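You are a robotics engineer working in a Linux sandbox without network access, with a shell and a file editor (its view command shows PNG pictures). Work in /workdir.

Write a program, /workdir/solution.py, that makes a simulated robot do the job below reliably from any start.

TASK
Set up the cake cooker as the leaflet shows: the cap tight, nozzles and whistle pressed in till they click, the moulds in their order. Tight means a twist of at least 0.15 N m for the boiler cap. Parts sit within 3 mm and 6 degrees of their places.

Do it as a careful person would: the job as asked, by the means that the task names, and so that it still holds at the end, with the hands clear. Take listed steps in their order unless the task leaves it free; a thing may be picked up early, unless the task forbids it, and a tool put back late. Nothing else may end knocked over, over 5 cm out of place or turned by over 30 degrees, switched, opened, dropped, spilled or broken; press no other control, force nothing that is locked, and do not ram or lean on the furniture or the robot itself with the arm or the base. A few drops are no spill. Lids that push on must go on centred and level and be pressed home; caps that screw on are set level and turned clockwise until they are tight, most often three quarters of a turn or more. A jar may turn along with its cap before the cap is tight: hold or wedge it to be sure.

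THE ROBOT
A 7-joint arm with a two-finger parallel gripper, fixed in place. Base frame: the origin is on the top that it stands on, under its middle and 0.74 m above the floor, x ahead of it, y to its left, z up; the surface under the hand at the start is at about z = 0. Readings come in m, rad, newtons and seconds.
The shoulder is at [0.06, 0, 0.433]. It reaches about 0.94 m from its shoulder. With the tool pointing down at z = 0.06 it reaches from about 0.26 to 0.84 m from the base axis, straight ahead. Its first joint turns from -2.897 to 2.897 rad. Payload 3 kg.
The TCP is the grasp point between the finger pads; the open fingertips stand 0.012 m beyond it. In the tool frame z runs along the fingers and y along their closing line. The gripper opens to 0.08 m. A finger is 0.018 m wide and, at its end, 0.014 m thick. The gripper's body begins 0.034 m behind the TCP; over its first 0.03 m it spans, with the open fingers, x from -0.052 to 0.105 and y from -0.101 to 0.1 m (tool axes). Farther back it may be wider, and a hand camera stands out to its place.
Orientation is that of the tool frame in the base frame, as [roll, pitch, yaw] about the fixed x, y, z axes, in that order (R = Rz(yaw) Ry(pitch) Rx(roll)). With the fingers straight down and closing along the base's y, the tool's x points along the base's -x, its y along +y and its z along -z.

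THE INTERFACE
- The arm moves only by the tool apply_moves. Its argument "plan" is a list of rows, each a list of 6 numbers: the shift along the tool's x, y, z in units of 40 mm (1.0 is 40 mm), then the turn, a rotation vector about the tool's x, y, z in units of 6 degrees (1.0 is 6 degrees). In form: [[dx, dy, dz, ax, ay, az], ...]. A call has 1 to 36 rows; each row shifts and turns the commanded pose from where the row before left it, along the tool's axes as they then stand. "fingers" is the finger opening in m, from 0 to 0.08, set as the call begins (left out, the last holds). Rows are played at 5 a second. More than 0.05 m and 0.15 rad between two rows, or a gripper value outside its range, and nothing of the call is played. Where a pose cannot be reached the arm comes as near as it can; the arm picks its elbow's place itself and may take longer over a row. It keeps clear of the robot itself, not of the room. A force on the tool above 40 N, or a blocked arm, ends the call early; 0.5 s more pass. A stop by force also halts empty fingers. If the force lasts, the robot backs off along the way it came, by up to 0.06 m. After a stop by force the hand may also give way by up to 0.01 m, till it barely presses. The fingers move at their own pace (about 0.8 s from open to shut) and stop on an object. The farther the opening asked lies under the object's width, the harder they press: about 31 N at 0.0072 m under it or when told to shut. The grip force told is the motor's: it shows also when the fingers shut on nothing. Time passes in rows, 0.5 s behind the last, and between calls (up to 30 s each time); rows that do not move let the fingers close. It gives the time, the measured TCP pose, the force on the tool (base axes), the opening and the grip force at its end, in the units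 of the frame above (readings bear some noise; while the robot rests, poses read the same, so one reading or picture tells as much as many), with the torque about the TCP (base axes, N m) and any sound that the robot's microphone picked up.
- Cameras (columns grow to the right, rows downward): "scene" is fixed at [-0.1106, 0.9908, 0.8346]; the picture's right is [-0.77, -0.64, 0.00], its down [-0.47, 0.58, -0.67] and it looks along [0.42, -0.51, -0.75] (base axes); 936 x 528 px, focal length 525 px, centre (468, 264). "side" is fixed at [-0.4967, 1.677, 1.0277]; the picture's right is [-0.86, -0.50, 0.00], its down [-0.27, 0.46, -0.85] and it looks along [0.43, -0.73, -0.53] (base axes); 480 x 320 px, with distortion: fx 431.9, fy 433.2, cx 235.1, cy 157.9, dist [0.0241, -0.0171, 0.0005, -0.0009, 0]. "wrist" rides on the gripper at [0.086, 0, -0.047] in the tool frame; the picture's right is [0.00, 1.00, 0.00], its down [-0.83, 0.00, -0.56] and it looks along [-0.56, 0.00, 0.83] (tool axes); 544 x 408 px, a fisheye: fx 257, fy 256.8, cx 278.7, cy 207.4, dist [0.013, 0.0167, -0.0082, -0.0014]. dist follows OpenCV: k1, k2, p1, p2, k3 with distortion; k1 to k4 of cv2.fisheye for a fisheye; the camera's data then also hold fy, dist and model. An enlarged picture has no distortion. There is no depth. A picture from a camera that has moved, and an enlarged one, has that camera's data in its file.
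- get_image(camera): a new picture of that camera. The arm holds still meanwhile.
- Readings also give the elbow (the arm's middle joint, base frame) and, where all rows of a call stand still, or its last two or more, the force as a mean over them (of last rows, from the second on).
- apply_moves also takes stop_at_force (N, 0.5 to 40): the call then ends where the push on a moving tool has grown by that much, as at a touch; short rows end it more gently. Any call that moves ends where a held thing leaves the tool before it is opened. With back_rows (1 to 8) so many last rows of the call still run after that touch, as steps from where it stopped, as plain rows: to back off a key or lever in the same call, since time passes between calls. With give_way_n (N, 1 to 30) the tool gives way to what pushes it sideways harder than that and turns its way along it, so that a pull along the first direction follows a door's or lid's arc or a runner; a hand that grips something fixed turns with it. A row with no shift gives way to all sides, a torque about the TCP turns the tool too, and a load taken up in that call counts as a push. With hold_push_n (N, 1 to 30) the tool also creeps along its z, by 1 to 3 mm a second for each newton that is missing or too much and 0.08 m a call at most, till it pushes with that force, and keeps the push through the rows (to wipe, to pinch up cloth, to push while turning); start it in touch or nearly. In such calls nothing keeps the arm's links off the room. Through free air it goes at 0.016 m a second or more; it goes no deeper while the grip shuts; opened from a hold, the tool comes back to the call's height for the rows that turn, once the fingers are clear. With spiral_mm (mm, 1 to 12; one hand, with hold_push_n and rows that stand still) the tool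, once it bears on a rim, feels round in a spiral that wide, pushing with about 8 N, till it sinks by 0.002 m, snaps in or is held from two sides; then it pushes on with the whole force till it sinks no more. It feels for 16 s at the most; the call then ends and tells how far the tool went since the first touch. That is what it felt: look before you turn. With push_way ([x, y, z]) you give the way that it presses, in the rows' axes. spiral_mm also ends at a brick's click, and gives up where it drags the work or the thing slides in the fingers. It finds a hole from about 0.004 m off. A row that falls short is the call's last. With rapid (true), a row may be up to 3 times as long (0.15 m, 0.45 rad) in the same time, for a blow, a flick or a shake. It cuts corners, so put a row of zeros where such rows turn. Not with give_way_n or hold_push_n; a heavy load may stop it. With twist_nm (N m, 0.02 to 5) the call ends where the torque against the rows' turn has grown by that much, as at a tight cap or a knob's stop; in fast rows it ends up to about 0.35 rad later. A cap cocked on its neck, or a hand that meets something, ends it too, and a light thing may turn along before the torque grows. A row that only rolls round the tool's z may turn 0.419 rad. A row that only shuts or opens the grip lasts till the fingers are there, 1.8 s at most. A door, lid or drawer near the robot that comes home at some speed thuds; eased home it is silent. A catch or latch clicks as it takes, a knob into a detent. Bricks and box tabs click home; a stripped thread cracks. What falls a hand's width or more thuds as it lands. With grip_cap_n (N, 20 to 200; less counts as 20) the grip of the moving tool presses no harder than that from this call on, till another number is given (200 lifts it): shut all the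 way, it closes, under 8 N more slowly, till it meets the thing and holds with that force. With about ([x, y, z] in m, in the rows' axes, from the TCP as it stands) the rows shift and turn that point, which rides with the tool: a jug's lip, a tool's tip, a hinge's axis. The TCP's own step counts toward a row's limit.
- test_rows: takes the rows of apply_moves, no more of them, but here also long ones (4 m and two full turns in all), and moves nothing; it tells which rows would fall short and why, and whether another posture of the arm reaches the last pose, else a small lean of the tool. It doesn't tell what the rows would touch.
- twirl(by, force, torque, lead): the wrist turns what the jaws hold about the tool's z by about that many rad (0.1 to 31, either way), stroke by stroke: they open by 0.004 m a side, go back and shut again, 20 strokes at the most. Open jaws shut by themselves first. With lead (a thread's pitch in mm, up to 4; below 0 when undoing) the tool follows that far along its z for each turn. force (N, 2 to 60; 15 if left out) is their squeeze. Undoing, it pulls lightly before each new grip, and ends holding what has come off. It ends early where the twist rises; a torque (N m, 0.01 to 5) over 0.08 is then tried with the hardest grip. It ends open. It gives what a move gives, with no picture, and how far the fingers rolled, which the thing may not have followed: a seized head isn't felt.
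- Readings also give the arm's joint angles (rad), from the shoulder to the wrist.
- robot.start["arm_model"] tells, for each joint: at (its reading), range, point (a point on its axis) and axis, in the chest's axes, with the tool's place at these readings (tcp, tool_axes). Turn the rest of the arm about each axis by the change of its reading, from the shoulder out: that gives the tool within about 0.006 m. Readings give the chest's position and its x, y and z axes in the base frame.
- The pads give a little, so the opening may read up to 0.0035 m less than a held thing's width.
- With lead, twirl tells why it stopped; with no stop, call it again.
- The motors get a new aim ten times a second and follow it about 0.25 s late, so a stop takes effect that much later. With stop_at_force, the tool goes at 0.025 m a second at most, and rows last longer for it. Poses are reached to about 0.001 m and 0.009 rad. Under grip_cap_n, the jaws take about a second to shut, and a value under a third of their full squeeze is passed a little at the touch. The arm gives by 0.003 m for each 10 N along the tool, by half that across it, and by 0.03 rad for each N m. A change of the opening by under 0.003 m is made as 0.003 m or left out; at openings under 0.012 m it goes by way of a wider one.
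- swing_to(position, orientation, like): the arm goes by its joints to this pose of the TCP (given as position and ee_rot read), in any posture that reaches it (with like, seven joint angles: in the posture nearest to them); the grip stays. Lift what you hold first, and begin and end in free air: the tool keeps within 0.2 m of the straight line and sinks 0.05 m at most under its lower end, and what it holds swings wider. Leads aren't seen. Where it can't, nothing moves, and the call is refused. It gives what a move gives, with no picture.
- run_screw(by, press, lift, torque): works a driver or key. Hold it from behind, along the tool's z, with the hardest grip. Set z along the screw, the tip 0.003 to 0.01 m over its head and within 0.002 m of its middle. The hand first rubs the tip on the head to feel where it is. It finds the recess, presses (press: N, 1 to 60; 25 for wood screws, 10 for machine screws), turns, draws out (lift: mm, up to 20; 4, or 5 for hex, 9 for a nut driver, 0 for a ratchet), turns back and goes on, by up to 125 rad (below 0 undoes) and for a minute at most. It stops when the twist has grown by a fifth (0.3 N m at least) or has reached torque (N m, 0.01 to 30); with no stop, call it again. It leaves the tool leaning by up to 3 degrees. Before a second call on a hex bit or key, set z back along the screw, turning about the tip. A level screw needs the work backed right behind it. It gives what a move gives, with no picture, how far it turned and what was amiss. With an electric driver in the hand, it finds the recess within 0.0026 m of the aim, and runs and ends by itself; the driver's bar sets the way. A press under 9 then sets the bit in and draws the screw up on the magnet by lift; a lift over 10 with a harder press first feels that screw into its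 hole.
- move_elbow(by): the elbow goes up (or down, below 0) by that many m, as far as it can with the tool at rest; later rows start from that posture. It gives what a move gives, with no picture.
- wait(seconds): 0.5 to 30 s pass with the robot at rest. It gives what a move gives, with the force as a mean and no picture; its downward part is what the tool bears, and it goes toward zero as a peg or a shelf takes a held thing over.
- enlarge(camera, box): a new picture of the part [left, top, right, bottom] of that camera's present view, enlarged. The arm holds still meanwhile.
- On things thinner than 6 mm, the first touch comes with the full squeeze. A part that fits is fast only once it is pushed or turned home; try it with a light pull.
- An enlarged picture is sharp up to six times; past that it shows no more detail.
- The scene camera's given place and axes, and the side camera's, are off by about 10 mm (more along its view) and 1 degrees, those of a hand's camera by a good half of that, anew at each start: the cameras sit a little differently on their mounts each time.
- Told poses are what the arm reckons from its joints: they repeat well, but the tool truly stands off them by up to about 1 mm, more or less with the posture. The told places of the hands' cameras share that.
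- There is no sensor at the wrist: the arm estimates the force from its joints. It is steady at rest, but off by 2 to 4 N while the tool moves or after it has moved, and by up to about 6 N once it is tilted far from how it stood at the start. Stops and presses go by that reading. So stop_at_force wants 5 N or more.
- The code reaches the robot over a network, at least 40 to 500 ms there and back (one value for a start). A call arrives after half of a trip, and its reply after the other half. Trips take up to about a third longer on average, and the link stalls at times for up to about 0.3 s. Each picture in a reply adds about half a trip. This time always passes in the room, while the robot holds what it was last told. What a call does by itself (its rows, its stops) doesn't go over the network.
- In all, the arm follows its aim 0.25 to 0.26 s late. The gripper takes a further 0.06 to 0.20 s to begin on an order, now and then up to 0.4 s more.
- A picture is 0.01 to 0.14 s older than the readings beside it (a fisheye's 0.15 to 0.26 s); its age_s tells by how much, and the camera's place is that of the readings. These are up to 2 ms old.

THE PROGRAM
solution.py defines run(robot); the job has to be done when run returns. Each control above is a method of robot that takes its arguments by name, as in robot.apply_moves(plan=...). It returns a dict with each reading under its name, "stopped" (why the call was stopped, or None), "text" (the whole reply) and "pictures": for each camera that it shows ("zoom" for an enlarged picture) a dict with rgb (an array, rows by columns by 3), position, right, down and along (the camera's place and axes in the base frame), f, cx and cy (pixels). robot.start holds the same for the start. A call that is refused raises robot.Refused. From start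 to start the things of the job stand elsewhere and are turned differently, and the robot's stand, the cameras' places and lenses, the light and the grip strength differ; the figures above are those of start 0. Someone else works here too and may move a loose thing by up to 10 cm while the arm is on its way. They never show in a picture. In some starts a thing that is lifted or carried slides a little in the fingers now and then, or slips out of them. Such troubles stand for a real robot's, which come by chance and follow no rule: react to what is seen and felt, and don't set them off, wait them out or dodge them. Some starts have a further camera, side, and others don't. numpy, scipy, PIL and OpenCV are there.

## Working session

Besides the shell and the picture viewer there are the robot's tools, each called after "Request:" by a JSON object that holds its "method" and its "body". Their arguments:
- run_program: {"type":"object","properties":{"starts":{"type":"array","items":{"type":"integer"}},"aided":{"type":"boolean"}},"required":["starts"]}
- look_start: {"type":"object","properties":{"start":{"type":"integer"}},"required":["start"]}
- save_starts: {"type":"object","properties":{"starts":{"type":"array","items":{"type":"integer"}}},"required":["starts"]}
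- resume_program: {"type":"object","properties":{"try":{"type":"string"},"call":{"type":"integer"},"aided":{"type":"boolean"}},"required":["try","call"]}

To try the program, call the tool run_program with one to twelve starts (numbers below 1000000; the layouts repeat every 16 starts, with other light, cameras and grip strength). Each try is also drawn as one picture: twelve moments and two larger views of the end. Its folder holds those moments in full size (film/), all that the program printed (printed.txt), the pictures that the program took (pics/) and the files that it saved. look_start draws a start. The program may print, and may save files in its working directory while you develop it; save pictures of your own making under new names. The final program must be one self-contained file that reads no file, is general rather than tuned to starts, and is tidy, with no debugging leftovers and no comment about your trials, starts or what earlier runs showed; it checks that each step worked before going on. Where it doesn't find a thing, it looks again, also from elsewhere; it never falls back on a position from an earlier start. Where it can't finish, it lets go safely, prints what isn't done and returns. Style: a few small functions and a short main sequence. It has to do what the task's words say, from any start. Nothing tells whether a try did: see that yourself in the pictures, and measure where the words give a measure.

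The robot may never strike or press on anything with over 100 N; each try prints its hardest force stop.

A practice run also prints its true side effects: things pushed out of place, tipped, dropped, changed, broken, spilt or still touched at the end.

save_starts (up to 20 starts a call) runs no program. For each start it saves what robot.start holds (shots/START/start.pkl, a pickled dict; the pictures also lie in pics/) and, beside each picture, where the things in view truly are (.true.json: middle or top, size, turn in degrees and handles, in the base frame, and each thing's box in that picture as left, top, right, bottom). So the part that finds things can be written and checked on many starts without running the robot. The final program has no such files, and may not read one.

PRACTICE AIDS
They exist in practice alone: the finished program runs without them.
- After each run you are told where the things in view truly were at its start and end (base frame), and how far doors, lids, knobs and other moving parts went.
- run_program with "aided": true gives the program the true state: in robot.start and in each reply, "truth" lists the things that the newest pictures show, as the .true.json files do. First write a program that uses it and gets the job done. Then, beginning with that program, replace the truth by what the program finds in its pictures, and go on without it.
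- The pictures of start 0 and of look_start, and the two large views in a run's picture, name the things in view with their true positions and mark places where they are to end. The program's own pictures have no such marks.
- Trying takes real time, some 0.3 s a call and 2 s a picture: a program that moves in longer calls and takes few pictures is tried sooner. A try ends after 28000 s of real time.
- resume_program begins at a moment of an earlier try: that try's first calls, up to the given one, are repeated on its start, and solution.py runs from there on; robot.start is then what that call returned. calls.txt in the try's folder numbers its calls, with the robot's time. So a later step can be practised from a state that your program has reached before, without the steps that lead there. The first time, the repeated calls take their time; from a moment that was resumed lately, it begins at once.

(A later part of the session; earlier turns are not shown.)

```bash
cd /workdir && cat src/c_vision.py src/d_search.py; cat dev/log.py; cat dev/sum.sh
```

```text
# ---------------------------------------------------------------- pictures

CAMERA = Pose([0.0855, 0, -0.0467], np.array([[0, 1, 0], [-0.8267, 0, -0.5626], [-0.5626, 0, 0.8267]]).T)
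AIM_DOUBT = 0.006


class Lens:
    """What is learnt about a camera: how it sits off its told place, and its colour cast."""

    def __init__(self):
        self.offset, self.gains = Pose(np.zeros(3), np.eye(3)), np.ones(3, np.float32)

    def balance(self, views):
        """Takes the least warm of the bright pixels for grey."""
        pixels = np.vstack([view.picture["rgb"][::4, ::4].reshape(-1, 3) for view in views]).astype(float)
        pixels = pixels[(pixels.min(1) > 60) & (pixels.max(1) < 250)]
        coolness = pixels[:, 2] / pixels[:, 0]
        low, high = np.percentile(coolness, [85, 97])
        grey = pixels[(coolness >= low) & (coolness <= high)].mean(0)
        self.gains = (grey.mean() / grey).astype(np.float32)


class View:
    """A picture without distortion, with its camera and the gripper's opening (None: no hand in view)."""

    def __init__(self, picture, lens, opening=None):
        self.picture, self.lens, self.opening = picture, lens, opening
        axes = np.array([picture[name] for name in ("right", "down", "along")]).T
        self.told = Pose(picture["position"], Rotation.from_matrix(axes).as_matrix())
        self.f, self.centre = picture["f"], np.array([picture["cx"], picture["cy"]]) - 0.5
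        self.size = np.array(picture["rgb"].shape[1::-1])
        self.smooth = cv2.GaussianBlur(picture["rgb"].astype(np.float32), (0, 0), 0.8)
        self.slants = functools.cache(self.slants)

    @property
    def pose(self):
        return self.told @ self.lens.offset

    @property
    def eye(self):
        return self.pose.p

    def project(self, points):
        q = self.pose.into(points)
        return self.f * q[..., :2] / np.maximum(q[..., 2:], 1e-3) + self.centre

    def rays(self, pixels):
        flat = (pixels - self.centre) / self.f
        return unit(np.concatenate([flat, np.ones_like(flat[..., :1])], -1)) @ self.pose.R.T

    def pixels_per_mm(self, point):
        return self.f * MM / max(self.pose.into(point)[2], 0.02)

    def inside(self, pixels):
        return ((pixels > 3) & (pixels < self.size - 4)).all(-1)

    def shows(self, points, others=()):
        """Which points are in the picture and behind neither the hand nor one of the others."""
        shown = self.inside(self.project(points))
        if self.opening is not None:
            tool = self.told @ CAMERA.inverse()
            for box in [HAND_BODY, *finger_boxes(round(self.opening / MM))]:
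                shown &= ~box.hides(tool.into(points), tool.into(self.eye))
        for other in others:
            shown &= ~other.hides(points, self.eye)
        return shown

    def colours(self):
        """For each pixel, the bits of the colour names that it may go by."""
        balanced = self.smooth * self.lens.gains / 255
        balanced = np.where(self.smooth > 250, balanced.max(-1, keepdims=True), balanced)
        hue, sat, value = cv2.split(cv2.cvtColor(balanced, cv2.COLOR_RGB2HSV))
        hue = np.where(hue > 270, hue - 360, hue)
        light = value / np.percentile(value, 70)
        glare = (value > 0.9) & (hue > 43) & (hue < 70) & (sat > 0.1)
        tint = sat * value ** 2
        table_tint = np.percentile(np.r_[tint[(hue > 22) & (hue < 62) & (sat > 0.15)], 1], 35)
        rules = {RED: (hue > -10) & (hue < 15) & (sat > 0.38),
                 GREEN: (hue > 66) & (hue < 160) & (sat > 0.15),
                 PINK: (hue > -60) & (hue < 2) & (sat > 0.12),
                 YELLOW: (hue > 39) & (hue < 68) & (sat > 0.42) | glare & (hue > 46),
                 BRASS: (hue > 30) & (hue < 68) & (sat > 0.6),
                 GLARE: glare,
                 WOOD: (hue > 20) & (hue < 52) & (sat > 0.2),
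                 BROWN: (hue > 0) & ((hue < 34) & (sat > 0.45) & (light < 0.75)
                                     | (hue < 24) & (sat > 0.2) & (light < 1)),
                 DARK: (light < 0.5) & ((sat < 0.55) | (light < 0.25)),
                 GREY: (sat < 0.2) & (light > 0.3),
                 ORANGE: (hue > 10) & (hue < 30) & (sat > 0.45),
                 PINE: (hue > 30) & (hue < 62) & (tint > 1.65 * table_tint) | glare}
        return sum(mask.astype(np.int16) * np.int16(bit) for bit, mask in rules.items())

    def shades(self):
        """The picture as its edges are sought in it: tints, which shadows don't change, count for more than light."""
        logs = np.log(self.smooth + 20)
        return 0.85 * self.smooth + 180 * (logs - logs.mean(-1, keepdims=True))

    def slants(self, blur):
        """The direction of edges, as cosine and sine of twice its angle; zero where there is no edge."""
        gx, gy = (cv2.Sobel(self.shades, cv2.CV_32F, *order, scale=1 / 8) for order in ((1, 0), (0, 1)))
        xx, yy, xy = ((a * b).sum(-1) for a, b in ((gx, gx), (gy, gy), (gx, gy)))
        slant = np.dstack([yy - xx, -2 * xy]) / (xx + yy + 36)[..., None]
        return cv2.GaussianBlur(slant, (0, 0), blur) * np.float32(blur ** 0.5)


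def sample(image, pixels, how=cv2.INTER_LINEAR):
    """The image's values at an array of pixels; zero outside."""
    flat = pixels.reshape(-1, 2).astype(np.float32)
    padded = np.pad(flat, ((0, 1024 - len(flat) % 1024), (0, 0))).reshape(-1, 1024, 2)
    values = cv2.remap(image, padded, None, how).reshape(-1, *image.shape[2:])
    return values[:len(flat)].reshape(pixels.shape[:-1] + image.shape[2:])


def edge_agreement(view, pixels, ways, blur):
    """How well the picture's edges run along the given ways at the given pixels."""
    cosine, sine = np.moveaxis(sample(view.slants(blur), pixels), -1, 0)
    x, y = ways[..., 0], ways[..., 1]
    return (cosine * (x * x - y * y) + sine * 2 * x * y) / (x * x + y * y + 1e-12)


def is_among(bits, colours):
    """Whether pixels have one of the colours; ~colours asks that they have none of them."""
    return np.where(colours > 0, bits & colours > 0, bits & ~colours == 0)


def has_colour(view, pixels, colours):
    return is_among(sample(view.colours, pixels, cv2.INTER_NEAREST), colours)


# ---------------------------------------------------------------- fitting a model to pictures

def ticks(reach, step):
    return np.arange(-round(reach / step), round(reach / step) + 1) * step


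def square_grid(reach, step):
    return np.stack(np.meshgrid(ticks(reach, step), ticks(reach, step)), -1).reshape(-1, 2)


def sketch(thing, view, others):
    """The outline that shows in view: its points, their pixels, its directions there, and the share shown."""
    points, ways = thing.outline(view.eye)
    shown = view.shows(points, others)
    pixels = view.project(points[shown])
    return points[shown], pixels, unit(view.project(points[shown] + 1e-4 * ways[shown]) - pixels), shown.mean()


def best_shift(view, pixels, ways, reach):
    """The shifts (pixels) that slide, turn and stretch a whole outline onto the picture's edges."""
    blur, every = (1 if reach < 6 else 2 if reach < 12 else 4 if reach < 36 else 8), len(pixels) // 150 + 1
    spokes = pixels - pixels.mean(0)
    radius = np.linalg.norm(spokes, axis=1).mean()
    warps = np.array([(spin * spokes[:, ::-1] * [1, -1] + stretch * spokes) / radius
                      for spin in ticks(min(reach / 2, 0.08 * radius), blur)
                      for stretch in ticks(min(reach / 4, 0.04 * radius), blur)])
    slides = square_grid(reach, blur)
    trials = (pixels + warps)[:, None, ::every] + slides[:, None]
    score = edge_agreement(view, trials, ways[::every], blur).mean(-1) - 0.03 * np.sum((slides / reach) ** 2, 1)
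    warp, slide = np.unravel_index(np.argmax(score), score.shape)
    return warps[warp] + slides[slide]


def match_edges(view, pixels, ways, reach):
    """Looks across each model edge for the picture's edge: its offset in pixels and its weight."""
    steps = np.arange(-np.ceil(reach) - 1.5, np.ceil(reach) + 1.6, 0.5)
    line = pixels[:, None] + (ways[:, ::-1] * [1, -1])[:, None] * steps[:, None]
    shades = sum(sample(view.shades, line + shift * ways[:, None]) for shift in (-1, 0, 1)) / 3
    slope, steps = np.linalg.norm(shades[:, 2:] - shades[:, :-2], axis=-1), steps[2:-2]
    before, here, after = slope[:, :-2], slope[:, 1:-1], slope[:, 2:]
    aligned = edge_agreement(view, line[:, 2:-2], ways[:, None], 0.5) > 0.08
    strength = np.where((here >= before) & (here > after) & aligned, here / (here + 12), 0)
    best = np.argmax(strength * np.exp(-(steps / reach) ** 2), 1)
    a, b, c, weight = (np.take_along_axis(v, best[:, None], 1)[:, 0] for v in (before, here, after, strength))
    return np.where(weight > 0, steps[best] + 0.25 * (a - c) / np.minimum(a - 2 * b + c, -1e-6), 0), weight


def edge_equations(thing, view, others, reach_mm):
    """Linear equations, in mm, for the shift and the turn about its middle that bring thing onto the picture."""
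    points, pixels, ways, share = sketch(thing, view, others)
    if share < 0.25 and len(points) < 80:
        return np.zeros((0, 6)), np.zeros(0)
    scale, normals, shift = view.pixels_per_mm(thing.middle), ways[:, ::-1] * [1, -1], np.zeros(2)
    if reach_mm > 3:
        shift, reach_mm = best_shift(view, pixels, ways, reach_mm * scale), 1.5 + reach_mm / 5
    reach = np.clip(reach_mm * scale, 1.5, 30)
    offset, weight = match_edges(view, pixels + shift, ways, reach)
    slope = np.stack([np.sum((view.project(points + 1e-5 * e) - pixels) * normals, -1) for e in np.eye(3)], -1) * 100
    rows = np.hstack([slope, np.cross((points - thing.middle) / MM, slope)])
    weight = weight / (1 + (2.5 * offset / reach) ** 2) / max(1.0, 0.15 * scale)
    return rows * weight[:, None], (offset + np.sum(normals * shift, 1)) * weight


def nudged(thing, step):
    spin = turn(step[3:])
    return thing.at(Pose(thing.middle + spin @ (thing.pose.p - thing.middle) + step[:3] * MM, spin @ thing.pose.R))


RESTING = (20, 20, 5, 0.3, 0.3, 0.5)
LEVEL = (20, 20, 5, 1e-5, 1e-5, 0.5)
HELD = (3, 3, 3, 0.1, 0.1, 0.5)
ON_TABLE = (20, 20, 1e-3, 1e-5, 1e-5, 0.5)


def fit(thing, views, others, slack, reaches=(6, 3, 2, 1.5, 1, 0.7, 0.7)):
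    """Moves thing till its outline lies on the pictures' edges; slack is how far (mm, rad) it may be off."""
    prior, moved = np.diag(1 / np.array(slack, float)), np.zeros(6)
    for reach in reaches:
        rows, offsets = zip(*(edge_equations(thing, view, others, reach) for view in views), (prior, -prior @ moved))
        step = np.linalg.lstsq(np.vstack(rows), np.concatenate(offsets), rcond=None)[0]
        thing, moved = nudged(thing, step), moved + step
    return thing


def aligning_shift(view, pixels, ways):
    """The slight shift (pixels) of an outline that makes up for the doubt about where the camera points."""
    reach = AIM_DOUBT * view.f
    offset, weight = match_edges(view, pixels, ways, reach)
    rows = ways[:, ::-1] * [1, -1] * weight[:, None]
    return np.linalg.solve(rows.T @ rows + 0.3 * np.eye(2), rows.T @ (offset * weight)).clip(-reach, reach)


def likeness(thing, view, others=()):
    """How well a picture bears thing out (0 to 1), and the share of thing that it can show."""
    _, pixels, ways, share = sketch(thing, view, others)
    if len(pixels) < 12:
        return 0.0, 0.0
    near = max(1.0, 0.4 * view.pixels_per_mm(thing.middle))
    shift = aligning_shift(view, pixels, ways)
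    pixels = pixels + shift
    offset, weight = match_edges(view, pixels, ways, 1.5 * near)
    spots, colours = thing.shape.patches(thing.pose.into(view.eye))
    spots = thing.pose.out(spots)
    seen = view.shows(spots, others)
    painted = (has_colour(view, view.project(spots[seen]) + shift, colours[seen]).sum() + 0.5) / (seen.sum() + 1)
    return np.mean(np.minimum(2.5 * weight, 1) * (np.abs(offset) < near)) * (0.3 + 0.7 * painted), share


def belief(thing, views, others=(), caution=0.05):
    """The likeness over all the pictures that show thing; caution counts as so many pictures against it."""
    scores, shares = np.array([likeness(thing, view, others) for view in views]).T
    weights = shares ** 2
    return scores @ weights / (weights.sum() + caution)


def calibrate(things, views, reaches):
    """Finds how the hand camera sits on its mount, from things that it saw from several sides."""
    lens = views[0].lens
    mount_prior = np.diag(1 / np.array([5, 5, 12, 0.012, 0.012, 0.012]))
    thing_prior = np.diag(1 / np.array([20, 20, 0.03, 1e-5, 1e-5, 0.5]))
    count = len(things) + 1
    for reach in reaches:
        blocks = [np.kron(np.eye(count)[i], thing_prior if i else mount_prior) for i in range(count)]
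        offsets = [-mount_prior @ np.r_[lens.offset.p / MM, Rotation.from_matrix(lens.offset.R).as_rotvec()]]
        offsets += [thing_prior[:, 2] * -thing.pose.p[2] / MM for thing in things]
        for (i, thing), view in itertools.product(enumerate(things, 1), views):
            rows, offset = edge_equations(thing, view, [t for t in things if t is not thing], reach)
            about_eye = rows[:, 3:] + np.cross((thing.middle - view.eye) / MM, rows[:, :3])
            by_mount = -np.hstack([rows[:, :3] @ view.pose.R, about_eye @ view.pose.R])
            blocks.append(np.kron(np.eye(count)[0], by_mount) + np.kron(np.eye(count)[i], rows))
            offsets.append(offset)
        step = np.linalg.lstsq(np.vstack(blocks), np.concatenate(offsets), rcond=None)[0].reshape(-1, 6)
        lens.offset = lens.offset @ Pose(step[0, :3] * MM, turn(step[0, 3:]))
        things = [nudged(thing, s) for thing, s in zip(things, step[1:])]
    return things


# ---------------------------------------------------------------- searching the table

MAP_CORNER, MAP_SIZE = np.array([-0.3, -1.0]), np.array([1.4, 2.0])
SURE = 0.58


def votes(views, height, colours, cell, ignored=()):
    """A map of a level plane: 1 where all pictures show one of the colours, -1 where none does."""
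    shape = tuple((MAP_SIZE / cell).astype(int))
    total, count = np.zeros(shape[::-1], np.float32), np.full(shape[::-1], 0.5, np.float32)
    for view in views:
        camera = np.array([[view.f, 0, view.centre[0]], [0, view.f, view.centre[1]], [0, 0, 1]]) @ view.pose.R.T
        plane = np.column_stack([[cell, 0, 0], [0, cell, 0], np.r_[MAP_CORNER, height] - view.eye])
        vote = np.where(is_among(view.colours, colours), np.float32(1), np.float32(-1))
        for points in ignored:
            if view.pose.into(points)[:, 2].min() > 0.03:
                cv2.fillConvexPoly(vote, cv2.convexHull(view.project(points).astype(np.int32)), -0.3)
        vote = cv2.warpPerspective(vote, camera @ plane, shape, flags=cv2.WARP_INVERSE_MAP | cv2.INTER_NEAREST)
        total += vote
        count += vote != 0
    return total / count


def peaks(score, cell, count):
    """The places of the highest peaks of a map, with their heights."""
    rows, columns = np.nonzero(score >= cv2.dilate(score, np.ones((11, 11))))
    best = np.argsort(-score[rows, columns])[:count]
    return [(score[r, c], np.r_[MAP_CORNER + cell * np.array([c, r]), 0]) for r, c in zip(rows[best], columns[best])]


def find_furnishing(kind, views, others=()):
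    """Finds one of the large things that stand on the table by its colours, then by its outline."""
    shape, cell = FURNISHINGS[kind], 8 * MM
    spots, colours = shape.patches(None)
    vote = functools.cache(lambda z, c: cv2.GaussianBlur(votes(views, z, c, cell), (0, 0), 1))
    guesses = []
    for yaw in np.radians(np.arange(0, 360, 5)):
        score = 0
        for (x, y, z), colour in zip(spots @ turn(yaw * UP).T, colours):
            layer = vote(round(z, 3), colour)
            score = score + cv2.warpAffine(layer, np.array([[1, 0, -x / cell], [0, 1, -y / cell]]), layer.shape[::-1])
        guesses += [(height, Pose(place, turn(yaw * UP))) for height, place in peaks(score, cell, 2)]
    poses = []
    for _, pose in sorted(guesses, key=lambda guess: -guess[0]):
        if all(np.linalg.norm(pose.p - p.p) > 0.04 or angle_between(pose.R[:, 0], p.R[:, 0]) > 20 for p in poses):
            poses.append(pose)
    fitted = [fit(Thing(kind, shape, pose), views, others, ON_TABLE, (20, 10, 5, 3, 2)) for pose in poses[:5]]
    return max(fitted, key=lambda thing: belief(thing, views, others))


def floor_under(point, things):
    """The height of the table, board, tray or boiler under a point."""
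    slabs = [(thing.pose.into(point), thing.shape.members[0].shape) for thing in things
             if thing.kind in ("boiler", "board", "tray")]
    return max([0.0] + [slab.high[2] for local, slab in slabs if (np.abs(local[:2]) < slab.high[:2]).all()])


def resting(kind, place, tilt, yaw):
    """A part that rests at a tilt, with its telling colour over place."""
    shape, axes = SHAPES[kind], turn(yaw * UP) @ turn([0, np.radians(tilt), 0])
    mark = axes[:, 2] * MARKS[kind][2 if tilt else 1] * MM
    depth = (shape.profile @ [-np.sin(np.radians(tilt)), np.cos(np.radians(tilt))]).min()
    return Thing(kind, shape, Pose(place - [mark[0], mark[1], depth], axes))


def spots_of_colour(kind, tilt, views, known, count):
    """Places on the table, or on the boiler, over which the pictures show a blot of the part's colour."""
    cell, mark = 3 * MM, UP * MARKS[kind][2 if tilt else 1] * MM
    size, height = SHAPES[kind].radius / cell, resting(kind, np.zeros(3), tilt, 0).pose.out(mark)[2]
    ignored, spots = [thing.skin(0.01) for thing in known if thing.kind in SHAPES], []
    for colour, level in itertools.product(MARKS[kind][0], (5 * MM, BOILER_TOP * MM)):
        layer = votes(views, level + height, colour, cell, ignored)
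        blot = cv2.GaussianBlur(layer, (0, 0), 0.5 * size) - cv2.GaussianBlur(layer, (0, 0), 1.5 * size)
        for score, place in peaks(blot, cell, 60):
            place[2] = floor_under(place, known)
            free = all(thing.distance(place + height * UP) > 2 * MM for thing in known)
            if free and abs(place[2] - level) < 0.02 and place[:2] @ place[:2] < 0.9:
                spots.append((score, place))
    places = []
    for _, place in sorted(spots, key=lambda spot: -spot[0]):
        if all(np.linalg.norm(place - other) > 8 * MM for other in places):
            places.append(place)
    return places[:count]


def slide_onto_edges(thing, views, others):
    """Slides thing over the table to where its outline agrees best with the pictures; gives that agreement too."""
    shifts = np.pad(square_grid(12 * MM, 2 * MM), ((0, 0), (0, 1)))
    total, count = np.zeros(len(shifts)), 20
    for view in views:
        _, pixels, ways, _ = sketch(thing, view, others)
        slides = view.project(thing.middle + shifts) - view.project(thing.middle)
        blur = 1 if view.pixels_per_mm(thing.middle) < 1 else 2
        agreement = edge_agreement(view, pixels + slides[:, None], ways, blur).sum(1).reshape(13, 13)
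        total += (agreement + cv2.dilate(agreement, np.ones((3, 3)))).ravel() / 2
        count += len(pixels)
    return total.max() / count, thing.at(thing.pose.shifted(shifts[np.argmax(total)]))


def part_at(kind, place, tilt, views, known):
    """The best fit of a part that rests at about this place and tilt, and the belief in it."""
    views = [view for view in views if view.shows(place[None] + 0.02 * UP)[0]]
    views = sorted(views, key=lambda view: np.linalg.norm(view.eye - place))[:4]
    others = [thing for thing in known if thing.kind not in ("board", "tray")]
    steps = 1 if tilt % 180 == 0 else int(SHAPES[kind].reach / (2 * MM)) + 2
    floors = {floor_under(place + 0.012 * heading(bearing), known) for bearing in range(6)}
    guesses = [slide_onto_edges(resting(kind, np.r_[place[:2], floor], tilt, yaw), views[:3], others)
               for floor in floors for yaw in np.linspace(0, 2 * np.pi, steps, endpoint=False)]
    fitted = [fit(thing, views, others, RESTING if steps > 1 else LEVEL, (3, 3, 2, 1.5, 1))
              for score, thing in sorted(guesses, key=lambda guess: -guess[0])[:2] if score > 0.1]
    return [(belief(thing, views, others, 0.2), thing) for thing in fitted]


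def overlap(a, b):
    return min(a.distance(b.skin(6 * MM)).min(), b.distance(a.skin(6 * MM)).min()) < -3 * MM or (
        np.linalg.norm(a.middle - b.middle) < 12 * MM)


def lacking(wanted, parts):
    return list((collections.Counter(wanted) - collections.Counter(part.kind for part in parts)).elements())


def find_parts(wanted, views, known):
    """The likeliest loose parts of the wanted kinds (a list, with repeats), as (belief, part), the best first."""
    candidates, found = [], []
    for stages, least in (([0], SURE), ([0, 1], 0.3)):
        settled = [part for _, part in found]
        missing = lacking(wanted, settled)
        for kind, stage in itertools.product(dict.fromkeys(missing), stages):
            for tilt in MARKS[kind][3][stage]:
                for place in spots_of_colour(kind, tilt, views, known + settled, missing.count(kind) + 4):
                    fits = part_at(kind, place, tilt, views, known + settled)
                    candidates += [(score - 0.04 * stage, part) for score, part in fits]
        found = []
        for score, part in sorted(candidates, key=lambda candidate: -candidate[0]):
            chosen = [other for _, other in found]
            if score > least and part.kind in lacking(wanted, chosen):
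                if not any(overlap(part, other) for other in chosen + known if other.kind in SHAPES):
                    found.append((score, part))
    find_parts.candidates = candidates
    return found


import pickle, time
_LOG = None
def say(*a):
    global _LOG
    _LOG = _LOG or open('log.txt', 'w')
    print(*a, file=_LOG, flush=True)
def log(*a):
    if a[0] == 'play':
        r = a[3]
        extra = {k: str(v)[:70] for k, v in r.items() if k not in ('t', 'position', 'ee_rot', 'wrist_force', 'torque', 'gripper_width', 'grip_force', 'text', 'pictures', 'truth', 'joint angles', 'elbow', 'chest position', 'chest axes', 'stops so far', 'mean force') and v and not k.startswith(('joints allow', 'stopped in'))}
        say(f"      . t={r['t']} n={a[1]} {a[2] or ''} p={r['position']} F={r['wrist_force']} T={r['torque']} w={r['gripper_width']} q={np.round(r['joint angles'], 1).tolist()}", extra or '')
    else:
        say('  ', *a)
        if a[0] == 'TROUBLE': print(*a)


def flat(t):
    extra = [(m.kind, m.pose.p, m.pose.R) for m in t.shape.members[7:]] if t.kind == 'boiler' else None
    return (t.kind, t.pose.p, t.pose.R, extra)
def save(tag, table, views, before=None, after=None, screens=()):
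    save.n = getattr(save, 'n', 0) + 1
    d = dict(tag=tag, lens=(table.lens.offset.p, table.lens.offset.R, table.lens.gains), views=[(v.picture, v.opening) for v in views],
             things=[flat(t) for t in table.things()], before=before and flat(before), after=after and flat(after), screens=[flat(t) for t in screens], tool=(table.arm.pose.p, table.arm.pose.R), truth=getattr(table.arm, 'truth', None))
    say('   dump', save.n, tag)
    pickle.dump(d, open(f'd{save.n:03d}_{tag}.pkl', 'wb'))


def _picture(self, point, radius, old=Arm.picture):
    class Spy:
        start = self.robot.start
        def enlarge(_, **k):
            r = robot.enlarge(**k)
            r['pictures']['zoom']['truth'] = r.get('truth')
            return r
    robot, self.robot = self.robot, Spy()
    try:
        return old(self, point, radius)
    finally:
        self.robot = robot
Arm.picture = _picture
# summary of a run folder prefix
for d in /workdir/runs/$1_*; do echo "== $d $(grep -c . $d/log.txt) $(tail -1 $d/printed.txt | cut -c1-80)"; grep -E "TROUBLE|refuted|LACKING|plan [a-z ]* True|plan [a-z ]* False ([3-9]|[1-9][0-9])\.|hardest press|thud|crack" $d/log.txt | cut -c1-${2:-170} | awk '/hardest press/{if(h++)next} {print}' | head -${3:-14}; done
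```

```bash
cd /workdir && ls runs | tail -12; grep -n "out of reach" -i runs/021_start130/log.txt | head; grep -n "TROUBLE" runs/021_start130/log.txt | cut -c1-260
```

```text
020_start110
020_start111
020_start113
020_start115
020_start120
020_start124
021_start110
021_start115
021_start120
021_start128
021_start130
021_start133
718:      . t=1153.7 n=4 {'fingers': 0.08} p=[0.2815, 0.3818, 0.2368] F=[-0.7, 0.6, -2.7] T=[-0.11, 0.09, 0.01] w=0.0798 q=[2.9, -1.5, -1.6, 2.1, -1.0, 1.8, 1.1] {'out of reach, approached as far as the arm can': 'row 1 (row 1: joint 1 at its end (1 is at the shoulder); short by 0.00'}
719:   TROUBLE out of reach, approached as far as the arm can [0.282 0.382 0.237] t 1153.7
721:      . t=1158.1 n=13  p=[0.2696, 0.183, 0.2135] F=[-0.4, 0.3, -1.2] T=[0.05, -0.03, -0.04] w=0.0798 q=[1.6, -1.4, -1.8, 2.8, -1.1, 1.1, 1.7] {'out of reach, approached as far as the arm can': "row 11 (row 11: the arm would meet the robot's body; short by 0.009 m "}
722:   TROUBLE out of reach, approached as far as the arm can [0.27  0.183 0.214] t 1158.1
61:   TROUBLE DROPPED cap [0.322 0.458 0.136] t 132.9
356:   TROUBLE the nozzle had to be set aside first [0.315 0.687 0.089] t 576.6
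458:   TROUBLE DROPPED pink mould [0.26  0.37  0.245] t 718.7
488:   TROUBLE stopped in row 5: the held thing left the tool; the commanded pose is now the measured one [0.414 0.304 0.198] t 767.0
520:   TROUBLE DROPPED yellow mould [0.299 0.277 0.194] t 825.8
581:   TROUBLE the hand meets something [0.409 0.239 0.032] t 928.8
606:   TROUBLE the hand meets something [0.411 0.24  0.032] t 974.4
645:   TROUBLE the pink mould had to be set aside first [ 0.395 -0.011  0.094] t 1046.5
719:   TROUBLE out of reach, approached as far as the arm can [0.282 0.382 0.237] t 1153.7
722:   TROUBLE out of reach, approached as far as the arm can [0.27  0.183 0.214] t 1158.1
875:   TROUBLE can't find a lid [0.26  0.37  0.258] t 1425.1
```

```bash
cd /workdir && sed -n 640,740p runs/021_start130/log.txt | cut -c1-250
```

```text
      . t=1038.7 n=2  p=[0.391, -0.0104, 0.0698] F=[0.2, -0.9, -1.7] T=[0.13, 0.14, -0.05] w=0.0381 q=[2.3, -0.7, -2.4, 2.6, -1.5, 0.9, -0.4] 
      . t=1042.3 n=14 {'stop_at_force': 6} p=[0.3909, -0.0115, 0.0329] F=[-0.8, -0.8, -1.6] T=[0.13, -0.01, 0.1] w=0.0381 q=[2.3, -0.8, -2.4, 2.5, -1.6, 0.9, -0.3] {'stopped': 'stopped in row 14: the force on the tool changed by as much as was ask'}
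      . t=1043.6 n=2  p=[0.3909, -0.0111, 0.0342] F=[-0.7, -0.9, -1.5] T=[0.15, 0.02, 0.02] w=0.0381 q=[2.3, -0.8, -2.4, 2.5, -1.6, 0.9, -0.3] 
      . t=1045.2 n=3 {'fingers': 0.048100000000000004} p=[0.3909, -0.0111, 0.0341] F=[-0.6, -0.9, -1.0] T=[0.11, 0.03, 0.02] w=0.0481 q=[2.3, -0.8, -2.4, 2.5, -1.6, 0.9, -0.3] 
      . t=1046.5 n=3  p=[0.3954, -0.0109, 0.094] F=[-0.4, -0.9, -1.7] T=[0.22, 0.08, -0.06] w=0.0481 q=[2.2, -0.7, -2.3, 2.6, -1.4, 0.9, -0.4] 
   TROUBLE the pink mould had to be set aside first [ 0.395 -0.011  0.094] t 1046.5
      . t=1047.7 n=2  p=[0.3954, -0.0108, 0.0939] F=[-0.6, -0.9, -1.7] T=[0.23, 0.09, -0.06] w=0.0481 q=[2.2, -0.7, -2.3, 2.6, -1.4, 0.9, -0.4] 
      . t=1049.3 n=3 {'fingers': 0.0581} p=[0.3954, -0.0108, 0.0939] F=[-0.5, -0.8, -1.8] T=[0.21, 0.09, -0.06] w=0.0581 q=[2.2, -0.7, -2.3, 2.6, -1.4, 0.9, -0.4] 
      . t=1050.7 n=3  p=[0.3997, -0.0114, 0.1528] F=[-0.6, -0.1, -1.1] T=[0.04, -0.01, 0.03] w=0.0581 q=[2.0, -0.5, -2.1, 2.7, -1.2, 0.9, -0.6] 
   look about [ 0.395 -0.011  0.094]
      . t=1052.3 n=3 {'fingers': 0.08} p=[0.3997, -0.0114, 0.1537] F=[-0.7, -0.1, -1.2] T=[0.02, 0.0, 0.03] w=0.08 q=[2.0, -0.5, -2.0, 2.7, -1.2, 0.9, -0.6] 
      . t=1058.7 n=25  p=[0.4199, -0.0053, 0.2409] F=[-0.6, -0.6, -1.5] T=[0.1, -0.07, 0.02] w=0.08 q=[1.0, -0.3, -1.1, 2.8, -0.4, 0.7, 1.6] 
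      . t=1064.7 n=21  p=[0.4199, -0.0175, 0.2409] F=[-0.8, 0.3, -1.8] T=[0.0, -0.04, 0.03] w=0.08 q=[1.3, -0.6, -1.5, 2.7, -0.9, 0.9, -0.3] 
      . t=1069.7 n=16  p=[0.4191, -0.0129, 0.2416] F=[-0.5, -1.9, -1.8] T=[0.25, -0.1, 0.07] w=0.08 q=[1.3, -1.0, -1.5, 2.7, -1.2, 1.2, -2.2] 
   verify pusher [0. 0. 0.] 0.0 0.3 0.04
   verify green mould [0. 0. 0.] 0.0 0.0 0.0
   verify yellow mould [0.3 1.7 0.8] 0.6 0.59 0.22
   dump 66 stock
   refuted lid [ 0.25  -0.01   0.021]
   refuted lid [0.25  0.07  0.021]
   refuted lid [0.25  0.15  0.021]
   found lid [0.26   0.0792 0.0216] 0 0.79 False
   found lid [ 0.258  -0.0006  0.0217] 0 0.78 False
   found pink mould [ 0.3858 -0.0273  0.0232] 90 0.77 True
   found lid [0.2622 0.159  0.0221] 0 0.77 False
   STEP pink mould t 1069.7 cpu 111
   plan pink mould False 4.7 [-0.16  0.33  0.02  0.86  0.14  1.41] [ 1.07  0.42  0.16  0.65  0.26 -1.95] 0.05
      . t=1075.0 n=3 {'fingers': 0.05} p=[0.4191, -0.0129, 0.2416] F=[-0.6, -2.1, -1.9] T=[0.28, -0.12, 0.06] w=0.0501 q=[1.3, -1.0, -1.5, 2.7, -1.2, 1.2, -2.2] 
      . t=1083.2 n=37  p=[0.386, -0.0525, 0.146] F=[-0.3, -1.1, -1.0] T=[0.08, -0.1, 0.03] w=0.0501 q=[1.4, -0.8, -2.1, 2.7, -0.1, 0.6, 1.0] 
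      . t=1084.2 n=37  p=[0.3859, -0.0524, 0.146] F=[-0.2, -1.0, -1.1] T=[0.09, -0.08, 0.03] w=0.0501 q=[1.4, -0.8, -2.1, 2.7, -0.1, 0.6, 1.0] 
      . t=1085.6 n=3  p=[0.3858, -0.0522, 0.0881] F=[-1.6, -0.1, -1.9] T=[0.14, -0.23, -0.13] w=0.0501 q=[1.5, -0.9, -2.3, 2.6, -0.1, 0.5, 0.9] 
   dump 67 examine
   examine pink mould [-0.25 -0.42  0.06] tilt 89.9 90.0 belief 0.9
      . t=1087.7 n=2  p=[0.386, -0.0521, 0.0486] F=[-0.6, 0.2, -1.4] T=[0.02, -0.12, -0.02] w=0.0501 q=[1.6, -1.0, -2.4, 2.5, -0.2, 0.5, 0.9] 
      . t=1089.1 n=3  p=[0.3863, -0.053, 0.0486] F=[-0.7, 0.2, -1.6] T=[0.1, -0.1, -0.01] w=0.0501 q=[1.6, -1.0, -2.4, 2.5, -0.2, 0.5, 0.9] 
      . t=1090.5 n=3  p=[0.3852, -0.0531, 0.0477] F=[-0.5, -0.6, -1.7] T=[0.17, -0.14, -0.03] w=0.0501 q=[1.6, -1.0, -2.4, 2.5, -0.2, 0.5, 0.9] 
      . t=1091.8 n=3  p=[0.3857, -0.0528, 0.0487] F=[-0.8, -0.8, -1.2] T=[0.14, -0.14, -0.04] w=0.0501 q=[1.6, -1.0, -2.4, 2.5, -0.2, 0.5, 0.9] 
      . t=1093.9 n=6 {'stop_at_force': 8} p=[0.3861, -0.0522, 0.0232] F=[-0.7, 0.2, -0.5] T=[-0.04, -0.17, 0.01] w=0.0501 q=[1.7, -1.1, -2.5, 2.5, -0.2, 0.5, 0.9] 
      . t=1095.3 n=3  p=[0.385, -0.0527, 0.0231] F=[-0.5, 0.1, -1.0] T=[0.01, -0.16, -0.01] w=0.0501 q=[1.7, -1.1, -2.5, 2.5, -0.2, 0.5, 0.9] 
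      . t=1096.7 n=3  p=[0.386, -0.0527, 0.023] F=[-0.4, 0.1, -1.1] T=[0.01, -0.17, 0.0] w=0.0501 q=[1.7, -1.1, -2.5, 2.5, -0.2, 0.5, 0.9] 
      . t=1098.5 n=3 {'fingers': 0.0} p=[0.386, -0.0527, 0.0229] F=[-0.4, 0.0, -1.0] T=[0.0, -0.16, -0.01] w=0.0384 q=[1.7, -1.1, -2.5, 2.5, -0.2, 0.5, 0.9] 
      . t=1099.8 n=3  p=[0.3858, -0.0523, 0.0529] F=[-0.1, -1.0, -2.9] T=[0.22, -0.17, -0.04] w=0.0384 q=[1.6, -1.0, -2.4, 2.5, -0.2, 0.5, 0.9] 
      . t=1101.2 n=2  p=[0.3859, -0.0528, 0.0629] F=[0.0, -0.1, -2.6] T=[0.2, -0.14, 0.01] w=0.0384 q=[1.6, -1.0, -2.4, 2.6, -0.2, 0.5, 0.9] 
      . t=1109.2 n=37  p=[0.2606, 0.3692, 0.2474] F=[0.3, 1.1, -3.6] T=[0.04, 0.26, -0.08] w=0.0384 q=[2.5, -1.4, -1.7, 2.4, -0.8, 1.2, -1.5] 
      . t=1110.3 n=37  p=[0.261, 0.3694, 0.2473] F=[0.2, 0.8, -3.5] T=[0.06, 0.26, -0.13] w=0.0384 q=[2.5, -1.4, -1.7, 2.4, -0.8, 1.3, -1.5] 
      . t=1111.7 n=3  p=[0.2595, 0.3689, 0.2174] F=[-0.6, 0.4, -3.0] T=[0.04, 0.16, -0.11] w=0.0384 q=[2.5, -1.4, -1.8, 2.4, -0.9, 1.2, -1.5] 
   dump 68 examine
   examine pink mould [ 0.25  0.18 -0.12] tilt 0.0 0.2 belief 0.86
   dump 69 boiler
   boiler [ 0.33  0.62 -0.  ] 0.54
      . t=1114.4 n=2  p=[0.2598, 0.3691, 0.1922] F=[-0.1, 1.0, -3.2] T=[0.07, 0.24, -0.05] w=0.0384 q=[2.5, -1.4, -1.8, 2.3, -0.9, 1.2, -1.5] 
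   dump 70 examine
   examine pink mould [-0.01 -0.27  0.12] tilt 0.2 0.2 belief 0.61
   dump 71 boiler
   boiler [-0.18 -0.24 -0.  ] 0.42
      . t=1117.5 n=3  p=[0.2595, 0.3697, 0.18] F=[0.2, 0.6, -3.2] T=[-0.01, 0.34, -0.03] w=0.0384 q=[2.6, -1.4, -1.8, 2.3, -0.9, 1.2, -1.5] 
      . t=1120.8 n=13 {'stop_at_force': 7} p=[0.2592, 0.3698, 0.1609] F=[-1.2, 0.3, -1.7] T=[0.03, 0.12, -0.12] w=0.0384 q=[2.6, -1.4, -1.9, 2.3, -1.0, 1.1, -1.5] {'stopped': 'stopped in row 12: the force on the tool changed by as much as was ask'}
   lowered True [-0.4  0.2 -0.1]
      . t=1122.4 n=3 {'fingers': 0.0484} p=[0.2592, 0.3698, 0.1609] F=[-1.4, 0.3, -2.1] T=[0.01, 0.12, -0.12] w=0.0484 q=[2.6, -1.4, -1.9, 2.3, -1.0, 1.1, -1.5] 
      . t=1123.8 n=3  p=[0.2597, 0.3697, 0.221] F=[-1.1, 1.5, -3.8] T=[-0.06, 0.23, -0.08] w=0.0484 q=[2.5, -1.4, -1.8, 2.4, -0.9, 1.2, -1.5] 
   dump 72 examine
   examine pink mould [-0.27  0.17 -0.32] tilt 0.0 0.3 belief 0.87
   STEP lid t 1123.8 cpu 113
   plan lid False 2.22 [0.67 0.26 0.04 0.7  0.06 1.48] [1.14 0.49 0.2  0.02 0.7  0.03] 0.025
      . t=1127.2 n=3 {'fingers': 0.025} p=[0.2597, 0.3696, 0.2207] F=[-1.0, 1.4, -3.4] T=[-0.02, 0.2, -0.09] w=0.0254 q=[2.5, -1.4, -1.8, 2.4, -0.9, 1.2, -1.5] 
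      . t=1133.9 n=29  p=[0.2632, 0.1589, 0.1419] F=[-0.4, 0.6, -1.6] T=[-0.11, 0.0, -0.13] w=0.0254 q=[2.0, -0.6, -2.0, 3.0, -0.1, 0.4, 0.9] 
      . t=1135.1 n=2  p=[0.2617, 0.1594, 0.1102] F=[0.5, 0.3, -2.6] T=[0.08, 0.1, 0.01] w=0.0254 q=[2.2, -0.7, -2.3, 2.9, -0.1, 0.3, 0.9] 
   dump 73 examine
   examine lid [ 0.16 -0.2  -0.84] tilt 0.0 0.0 belief 0.93
      . t=1137.2 n=2  p=[0.2626, 0.1586, 0.0677] F=[-1.2, 1.1, -1.0] T=[0.01, -0.05, -0.23] w=0.0254 q=[2.4, -0.8, -2.4, 2.8, -0.1, 0.2, 0.9] 
      . t=1138.6 n=3  p=[0.2625, 0.1587, 0.0677] F=[-0.9, 1.0, -1.4] T=[0.0, -0.04, -0.22] w=0.0254 q=[2.4, -0.8, -2.4, 2.8, -0.1, 0.2, 0.9] 
      . t=1139.9 n=3  p=[0.2622, 0.1597, 0.0684] F=[-1.2, 0.3, -2.0] T=[0.07, 0.0, -0.27] w=0.0254 q=[2.4, -0.8, -2.4, 2.8, -0.1, 0.2, 0.9] 
      . t=1141.4 n=3  p=[0.2627, 0.1589, 0.0687] F=[-1.0, 0.5, -2.5] T=[0.07, 0.05, -0.25] w=0.0254 q=[2.4, -0.8, -2.4, 2.8, -0.1, 0.2, 0.9] 
      . t=1143.4 n=6 {'stop_at_force': 8} p=[0.2617, 0.1581, 0.0431] F=[-0.5, -0.5, -2.9] T=[0.13, 0.1, -0.09] w=0.0254 q=[2.5, -0.9, -2.5, 2.8, -0.1, 0.2, 0.9] 
      . t=1144.8 n=3  p=[0.2623, 0.1585, 0.0431] F=[-0.4, -0.4, -3.0] T=[0.14, 0.07, -0.11] w=0.0254 q=[2.5, -0.9, -2.5, 2.8, -0.1, 0.1, 0.9] 
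      . t=1146.4 n=3 {'fingers': 0.0} p=[0.2623, 0.1585, 0.043] F=[-0.5, -0.4, -3.2] T=[0.15, 0.08, -0.13] w=0.0137 q=[2.5, -0.9, -2.5, 2.8, -0.1, 0.1, 0.9] 
      . t=1148.0 n=4  p=[0.2621, 0.159, 0.0733] F=[0.2, 0.5, -3.1] T=[0.07, 0.07, -0.03] w=0.0137 q=[2.4, -0.8, -2.4, 2.8, -0.1, 0.2, 0.9] 
      . t=1152.1 n=16  p=[0.2851, 0.3684, 0.2333] F=[0.4, 0.3, -2.2] T=[-0.03, 0.12, 0.07] w=0.0137 q=[2.9, -0.9, -1.8, 2.2, -0.6, 1.4, 0.9] 
      . t=1153.7 n=4 {'fingers': 0.08} p=[0.2815, 0.3818, 0.2368] F=[-0.7, 0.6, -2.7] T=[-0.11, 0.09, 0.01] w=0.0798 q=[2.9, -1.5, -1.6, 2.1, -1.0, 1.8, 1.1] {'out of reach, approached as far as the arm can': 'row 1 (row 1: joint 1 at its end (1 is a
   TROUBLE out of reach, approached as far as the arm can [0.282 0.382 0.237] t 1153.7
      . t=1154.9 n=2  p=[0.2815, 0.3818, 0.2369] F=[-0.7, 0.6, -2.5] T=[-0.12, 0.06, 0.02] w=0.0798 q=[2.9, -1.5, -1.6, 2.1, -1.0, 1.8, 1.1] 
      . t=1158.1 n=13  p=[0.2696, 0.183, 0.2135] F=[-0.4, 0.3, -1.2] T=[0.05, -0.03, -0.04] w=0.0798 q=[1.6, -1.4, -1.8, 2.8, -1.1, 1.1, 1.7] {'out of reach, approached as far as the arm can': "row 11 (row 11: the arm would meet the robot's body; sho
   TROUBLE out of reach, approached as far as the arm can [0.27  0.183 0.214] t 1158.1
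      . t=1159.3 n=2  p=[0.2698, 0.1832, 0.2136] F=[-0.4, 0.3, -1.3] T=[0.05, -0.04, -0.04] w=0.0798 q=[1.6, -1.4, -1.8, 2.8, -1.1, 1.1, 1.7] 
      . t=1163.4 n=5  p=[0.263, 0.1589, 0.1173] F=[0.4, 1.1, -3.0] T=[0.06, 0.13, -0.01] w=0.0798 q=[1.4, 0.5, -0.9, 2.8, 1.4, 1.1, -0.0] 
      . t=1164.8 n=3  p=[0.2614, 0.1588, 0.0782] F=[-0.1, -0.4, -1.8] T=[0.02, 0.07, -0.12] w=0.0798 q=[1.3, 0.6, -0.7, 2.7, 1.5, 1.1, -0.1] 
      . t=1168.4 n=14 {'stop_at_force': 6} p=[0.2631, 0.1592, 0.038] F=[-0.3, 0.3, -1.8] T=[0.04, -0.03, -0.09] w=0.0798 q=[1.2, 0.8, -0.6, 2.6, 1.6, 1.2, -0.2] 
      . t=1169.8 n=3 {'fingers': 0.08} p=[0.263, 0.1592, 0.0381] F=[-0.2, 0.3, -1.7] T=[0.03, -0.03, -0.08] w=0.0798 q=[1.2, 0.8, -0.6, 2.6, 1.6, 1.2, -0.2] 
      . t=1171.2 n=3  p=[0.2632, 0.1594, 0.0973] F=[-0.3, 0.9, -2.8] T=[0.14, -0.01, -0.03] w=0.0798 q=[1.3, 0.6, -0.8, 2.8, 1.5, 1.1, -0.1] 
   look about [0.27  0.183 0.214]
      . t=1172.6 n=3 {'fingers': 0.08} p=[0.2633, 0.1595, 0.0973] F=[-0.3, 0.8, -2.8] T=[0.14, -0.03, -0.05] w=0.0798 q=[1.3, 0.6, -0.8, 2.8, 1.5, 1.1, -0.1] 
      . t=1174.4 n=2  p=[0.2632, 0.1591, 0.14] F=[-0.1, 1.0, -2.3] T=[0.17, 0.02, 0.01] w=0.0798 q=[1.4, 0.4, -1.0, 2.8, 1.3, 1.0, 0.0] 
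      . t=1176.6 n=7  p=[0.3251, 0.2435, 0.2418] F=[-0.3, 0.0, -1.5] T=[0.0, 0.09, -0.12] w=0.0798 q=[2.3, 0.3, -1.6, 2.6, 0.4, 1.0, 1.0] 
      . t=1182.5 n=21  p=[0.3359, 0.232, 0.2416] F=[-0.5, -0.2, -2.1] T=[-0.02, 0.11, -0.15] w=0.0798 q=[2.3, 0.1, -1.5, 2.6, 0.1, 0.9, -1.1] 
      . t=1187.7 n=17  p=[0.3322, 0.2361, 0.242] F=[0.2, -1.3, -1.8] T=[0.14, -0.02, -0.05] w=0.0798 q=[2.6, 0.1, -1.8, 2.6, 0.2, 0.9, -3.1] 
   verify pusher [0. 0. 0.] 0.0 0.0 0.0
   verify green mould [0. 0. 0.] 0.0 0.0 0.0
   verify yellow mould [-0.2  1.1  0.2] 0.2 0.89 3.0
   verify pink mould [ 0.3 -2.   1.1] 1.6 0.36 0.19
   dump 74 stock
   LACKING ['lid']
```

```bash
cd /workdir && for s in 120 133; do grep -n -B14 -m1 "TROUBLE out of reach" runs/021_start$s/log.txt | cut -c1-330; grep -n "TROUBLE" runs/021_start$s/log.txt | cut -c1-200|head -12; done; grep -h -i "out of reach" runs/021_start120/calls.txt | head -3
```

```text
403-      . t=600.3 n=3  p=[0.3811, -0.1095, 0.0631] F=[0.4, -0.2, 1.3] T=[0.01, -0.02, 0.04] w=0.0496 q=[0.8, 0.9, -0.8, 2.5, 1.1, 0.7, -1.0] 
404-      . t=601.7 n=3  p=[0.381, -0.1095, 0.0622] F=[0.4, -2.2, 0.9] T=[0.17, 0.07, 0.04] w=0.0496 q=[0.8, 0.9, -0.8, 2.5, 1.1, 0.7, -1.0] 
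405-      . t=603.2 n=3 {'fingers': 0.0} p=[0.3811, -0.1095, 0.0623] F=[0.2, -1.7, 1.1] T=[0.18, 0.06, 0.06] w=0.0395 q=[0.8, 0.9, -0.8, 2.5, 1.1, 0.7, -1.0] 
406-      . t=604.5 n=3  p=[0.3801, -0.1096, 0.0927] F=[0.0, -1.6, 0.7] T=[0.17, 0.0, -0.08] w=0.0395 q=[0.9, 0.8, -0.9, 2.5, 1.0, 0.8, -1.0] 
407-      . t=609.0 n=18  p=[0.3406, 0.2224, 0.263] F=[-0.7, -1.9, 0.4] T=[0.39, 0.0, 0.06] w=0.0395 q=[2.4, 0.6, -1.7, 2.6, 0.5, 1.1, -0.7] 
408-      . t=610.2 n=2 {'fingers': 0.08} p=[0.3068, 0.2625, 0.2635] F=[1.2, -2.0, 1.7] T=[0.44, 0.13, 0.0] w=0.0796 q=[2.6, 0.6, -1.7, 2.6, 0.5, 1.1, -0.7] {'heard': 'thud'}
409-      . t=612.3 n=3 {'fingers': 0.0} p=[0.307, 0.2622, 0.2634] F=[1.1, -2.1, 1.7] T=[0.44, 0.12, 0.0] w=0.0 q=[2.6, 0.6, -1.7, 2.6, 0.5, 1.1, -0.7] 
410-   TROUBLE DROPPED pink mould [0.307 0.262 0.263] t 612.3
411-      . t=613.5 n=2  p=[0.307, 0.2622, 0.2634] F=[1.1, -2.1, 1.7] T=[0.43, 0.13, 0.01] w=0.0 q=[2.6, 0.6, -1.7, 2.6, 0.5, 1.1, -0.7] 
412-      . t=615.0 n=3 {'fingers': 0.01} p=[0.307, 0.2622, 0.2634] F=[1.1, -2.0, 1.7] T=[0.43, 0.13, 0.0] w=0.0101 q=[2.6, 0.6, -1.7, 2.6, 0.5, 1.1, -0.7] 
413-      . t=616.3 n=3  p=[0.3069, 0.2627, 0.3233] F=[0.2, -1.4, 1.1] T=[0.22, 0.02, 0.03] w=0.0101 q=[2.8, 0.5, -2.0, 2.5, 0.4, 1.2, -0.6] 
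414-   look about [0.307 0.262 0.263]
415-      . t=618.3 n=3 {'fingers': 0.08} p=[0.3069, 0.2627, 0.3232] F=[0.1, -1.4, 1.1] T=[0.22, 0.02, 0.03] w=0.08 q=[2.8, 0.5, -2.0, 2.5, 0.4, 1.2, -0.6] 
416-      . t=620.4 n=3 {'fingers': 0.08} p=[0.3065, 0.2632, 0.3428] F=[-0.2, -2.6, 1.4] T=[0.26, 0.05, -0.18] w=0.08 q=[2.9, 0.6, -2.0, 2.5, 0.4, 1.2, -0.6] {'out of reach, approached as far as the arm can': "row 1 (row 1: the arm would meet the robot's body; short by 0.019 m an"}
417:   TROUBLE out of reach, approached as far as the arm can [0.306 0.263 0.343] t 620.4
56:   TROUBLE DROPPED cap [0.205 0.206 0.158] t 108.5
376:   TROUBLE DROPPED green mould [0.403 0.16  0.263] t 547.0
410:   TROUBLE DROPPED pink mould [0.307 0.262 0.263] t 612.3
417:   TROUBLE out of reach, approached as far as the arm can [0.306 0.263 0.343] t 620.4
422:   TROUBLE out of reach, approached as far as the arm can [0.306 0.263 0.344] t 625.0
427:   TROUBLE out of reach, approached as far as the arm can [0.306 0.263 0.345] t 629.6
432:   TROUBLE out of reach, approached as far as the arm can [0.306 0.263 0.346] t 634.3
437:   TROUBLE out of reach, approached as far as the arm can [0.306 0.263 0.346] t 638.9
442:   TROUBLE out of reach, approached as far as the arm can [0.306 0.263 0.346] t 643.5
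447:   TROUBLE out of reach, approached as far as the arm can [0.306 0.263 0.346] t 648.1
452:   TROUBLE out of reach, approached as far as the arm can [0.306 0.263 0.346] t 652.7
457:   TROUBLE out of reach, approached as far as the arm can [0.306 0.263 0.346] t 657.3
49-      . t=102.0 n=3  p=[0.4212, 0.4098, 0.0146] F=[0.4, 0.0, 0.6] T=[0.14, -0.06, -0.1] w=0.0469 q=[1.5, 1.1, -0.7, 1.9, 1.3, 0.8, 0.4] 
50-      . t=103.3 n=3  p=[0.4225, 0.4097, 0.0156] F=[-0.6, -1.3, -0.5] T=[0.25, -0.1, -0.08] w=0.0469 q=[1.5, 1.1, -0.7, 1.9, 1.3, 0.8, 0.4] 
51-      . t=105.0 n=3 {'fingers': 0.0} p=[0.4225, 0.4097, 0.0155] F=[-0.6, -1.3, -0.5] T=[0.24, -0.09, -0.08] w=0.036 q=[1.5, 1.1, -0.7, 1.9, 1.3, 0.8, 0.4] 
52-      . t=106.4 n=3  p=[0.4217, 0.4098, 0.0463] F=[-0.8, -0.2, -1.1] T=[0.17, 0.06, -0.04] w=0.036 q=[1.6, 1.0, -0.7, 2.0, 1.3, 0.8, 0.4] 
53-      . t=109.1 n=9  p=[0.363, 0.2879, 0.1348] F=[0.5, -1.0, 2.4] T=[0.31, -0.12, 0.01] w=0.036 q=[1.8, 0.6, -0.9, 2.5, 1.1, 0.7, -0.0] 
54-      . t=110.9 n=3 {'fingers': 0.08} p=[0.3262, 0.2311, 0.1571] F=[0.3, -0.1, 1.7] T=[0.27, 0.04, -0.01] w=0.0801 q=[1.9, 0.4, -1.1, 2.7, 0.9, 0.6, -0.2] 
55-      . t=113.1 n=3 {'fingers': 0.0} p=[0.3262, 0.2312, 0.157] F=[0.2, 0.0, 1.6] T=[0.25, 0.04, 0.0] w=0.0 q=[1.9, 0.4, -1.1, 2.7, 0.9, 0.6, -0.2] 
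56-   TROUBLE DROPPED cap [0.326 0.231 0.157] t 113.1
57-      . t=114.2 n=2  p=[0.3262, 0.2312, 0.157] F=[0.2, 0.2, 1.6] T=[0.24, 0.04, 0.0] w=0.0 q=[1.9, 0.4, -1.1, 2.7, 0.9, 0.6, -0.2] 
58-      . t=115.8 n=3 {'fingers': 0.01} p=[0.3262, 0.2311, 0.157] F=[0.2, 0.1, 1.6] T=[0.24, 0.04, 0.0] w=0.0101 q=[1.9, 0.4, -1.1, 2.7, 0.9, 0.6, -0.2] 
59-      . t=117.1 n=3  p=[0.326, 0.2313, 0.2167] F=[-0.5, -0.9, -0.7] T=[0.27, 0.0, -0.07] w=0.0101 q=[2.4, 0.4, -1.6, 2.7, 0.8, 0.8, -0.1] 
60-   look about [0.326 0.231 0.157]
61-      . t=119.0 n=3 {'fingers': 0.08} p=[0.326, 0.2314, 0.2167] F=[-0.4, -0.8, -0.6] T=[0.27, 0.0, -0.07] w=0.0798 q=[2.4, 0.4, -1.6, 2.7, 0.8, 0.8, -0.1] 
62-      . t=121.8 n=6 {'fingers': 0.08} p=[0.3267, 0.2318, 0.3193] F=[-0.7, -0.6, 0.5] T=[0.15, -0.06, -0.03] w=0.0798 q=[2.8, 0.6, -2.1, 2.7, 0.6, 1.1, -0.0] {'out of reach, approached as far as the arm can': "row 3 (row 3: the arm would meet the robot's body; short by 0.008 m an"}
63:   TROUBLE out of reach, approached as far as the arm can [0.327 0.232 0.319] t 121.8
56:   TROUBLE DROPPED cap [0.326 0.231 0.157] t 113.1
63:   TROUBLE out of reach, approached as far as the arm can [0.327 0.232 0.319] t 121.8
68:   TROUBLE out of reach, approached as far as the arm can [0.326 0.232 0.321] t 126.4
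73:   TROUBLE out of reach, approached as far as the arm can [0.326 0.232 0.321] t 131.0
78:   TROUBLE out of reach, approached as far as the arm can [0.326 0.232 0.321] t 135.6
83:   TROUBLE out of reach, approached as far as the arm can [0.326 0.232 0.321] t 140.2
88:   TROUBLE out of reach, approached as far as the arm can [0.326 0.232 0.321] t 144.7
93:   TROUBLE out of reach, approached as far as the arm can [0.326 0.232 0.321] t 149.3
98:   TROUBLE out of reach, approached as far as the arm can [0.326 0.232 0.321] t 153.9
103:   TROUBLE out of reach, approached as far as the arm can [0.326 0.232 0.321] t 158.4
108:   TROUBLE out of reach, approached as far as the arm can [0.326 0.232 0.321] t 162.9
113:   TROUBLE out of reach, approached as far as the arm can [0.326 0.232 0.321] t 167.5
```

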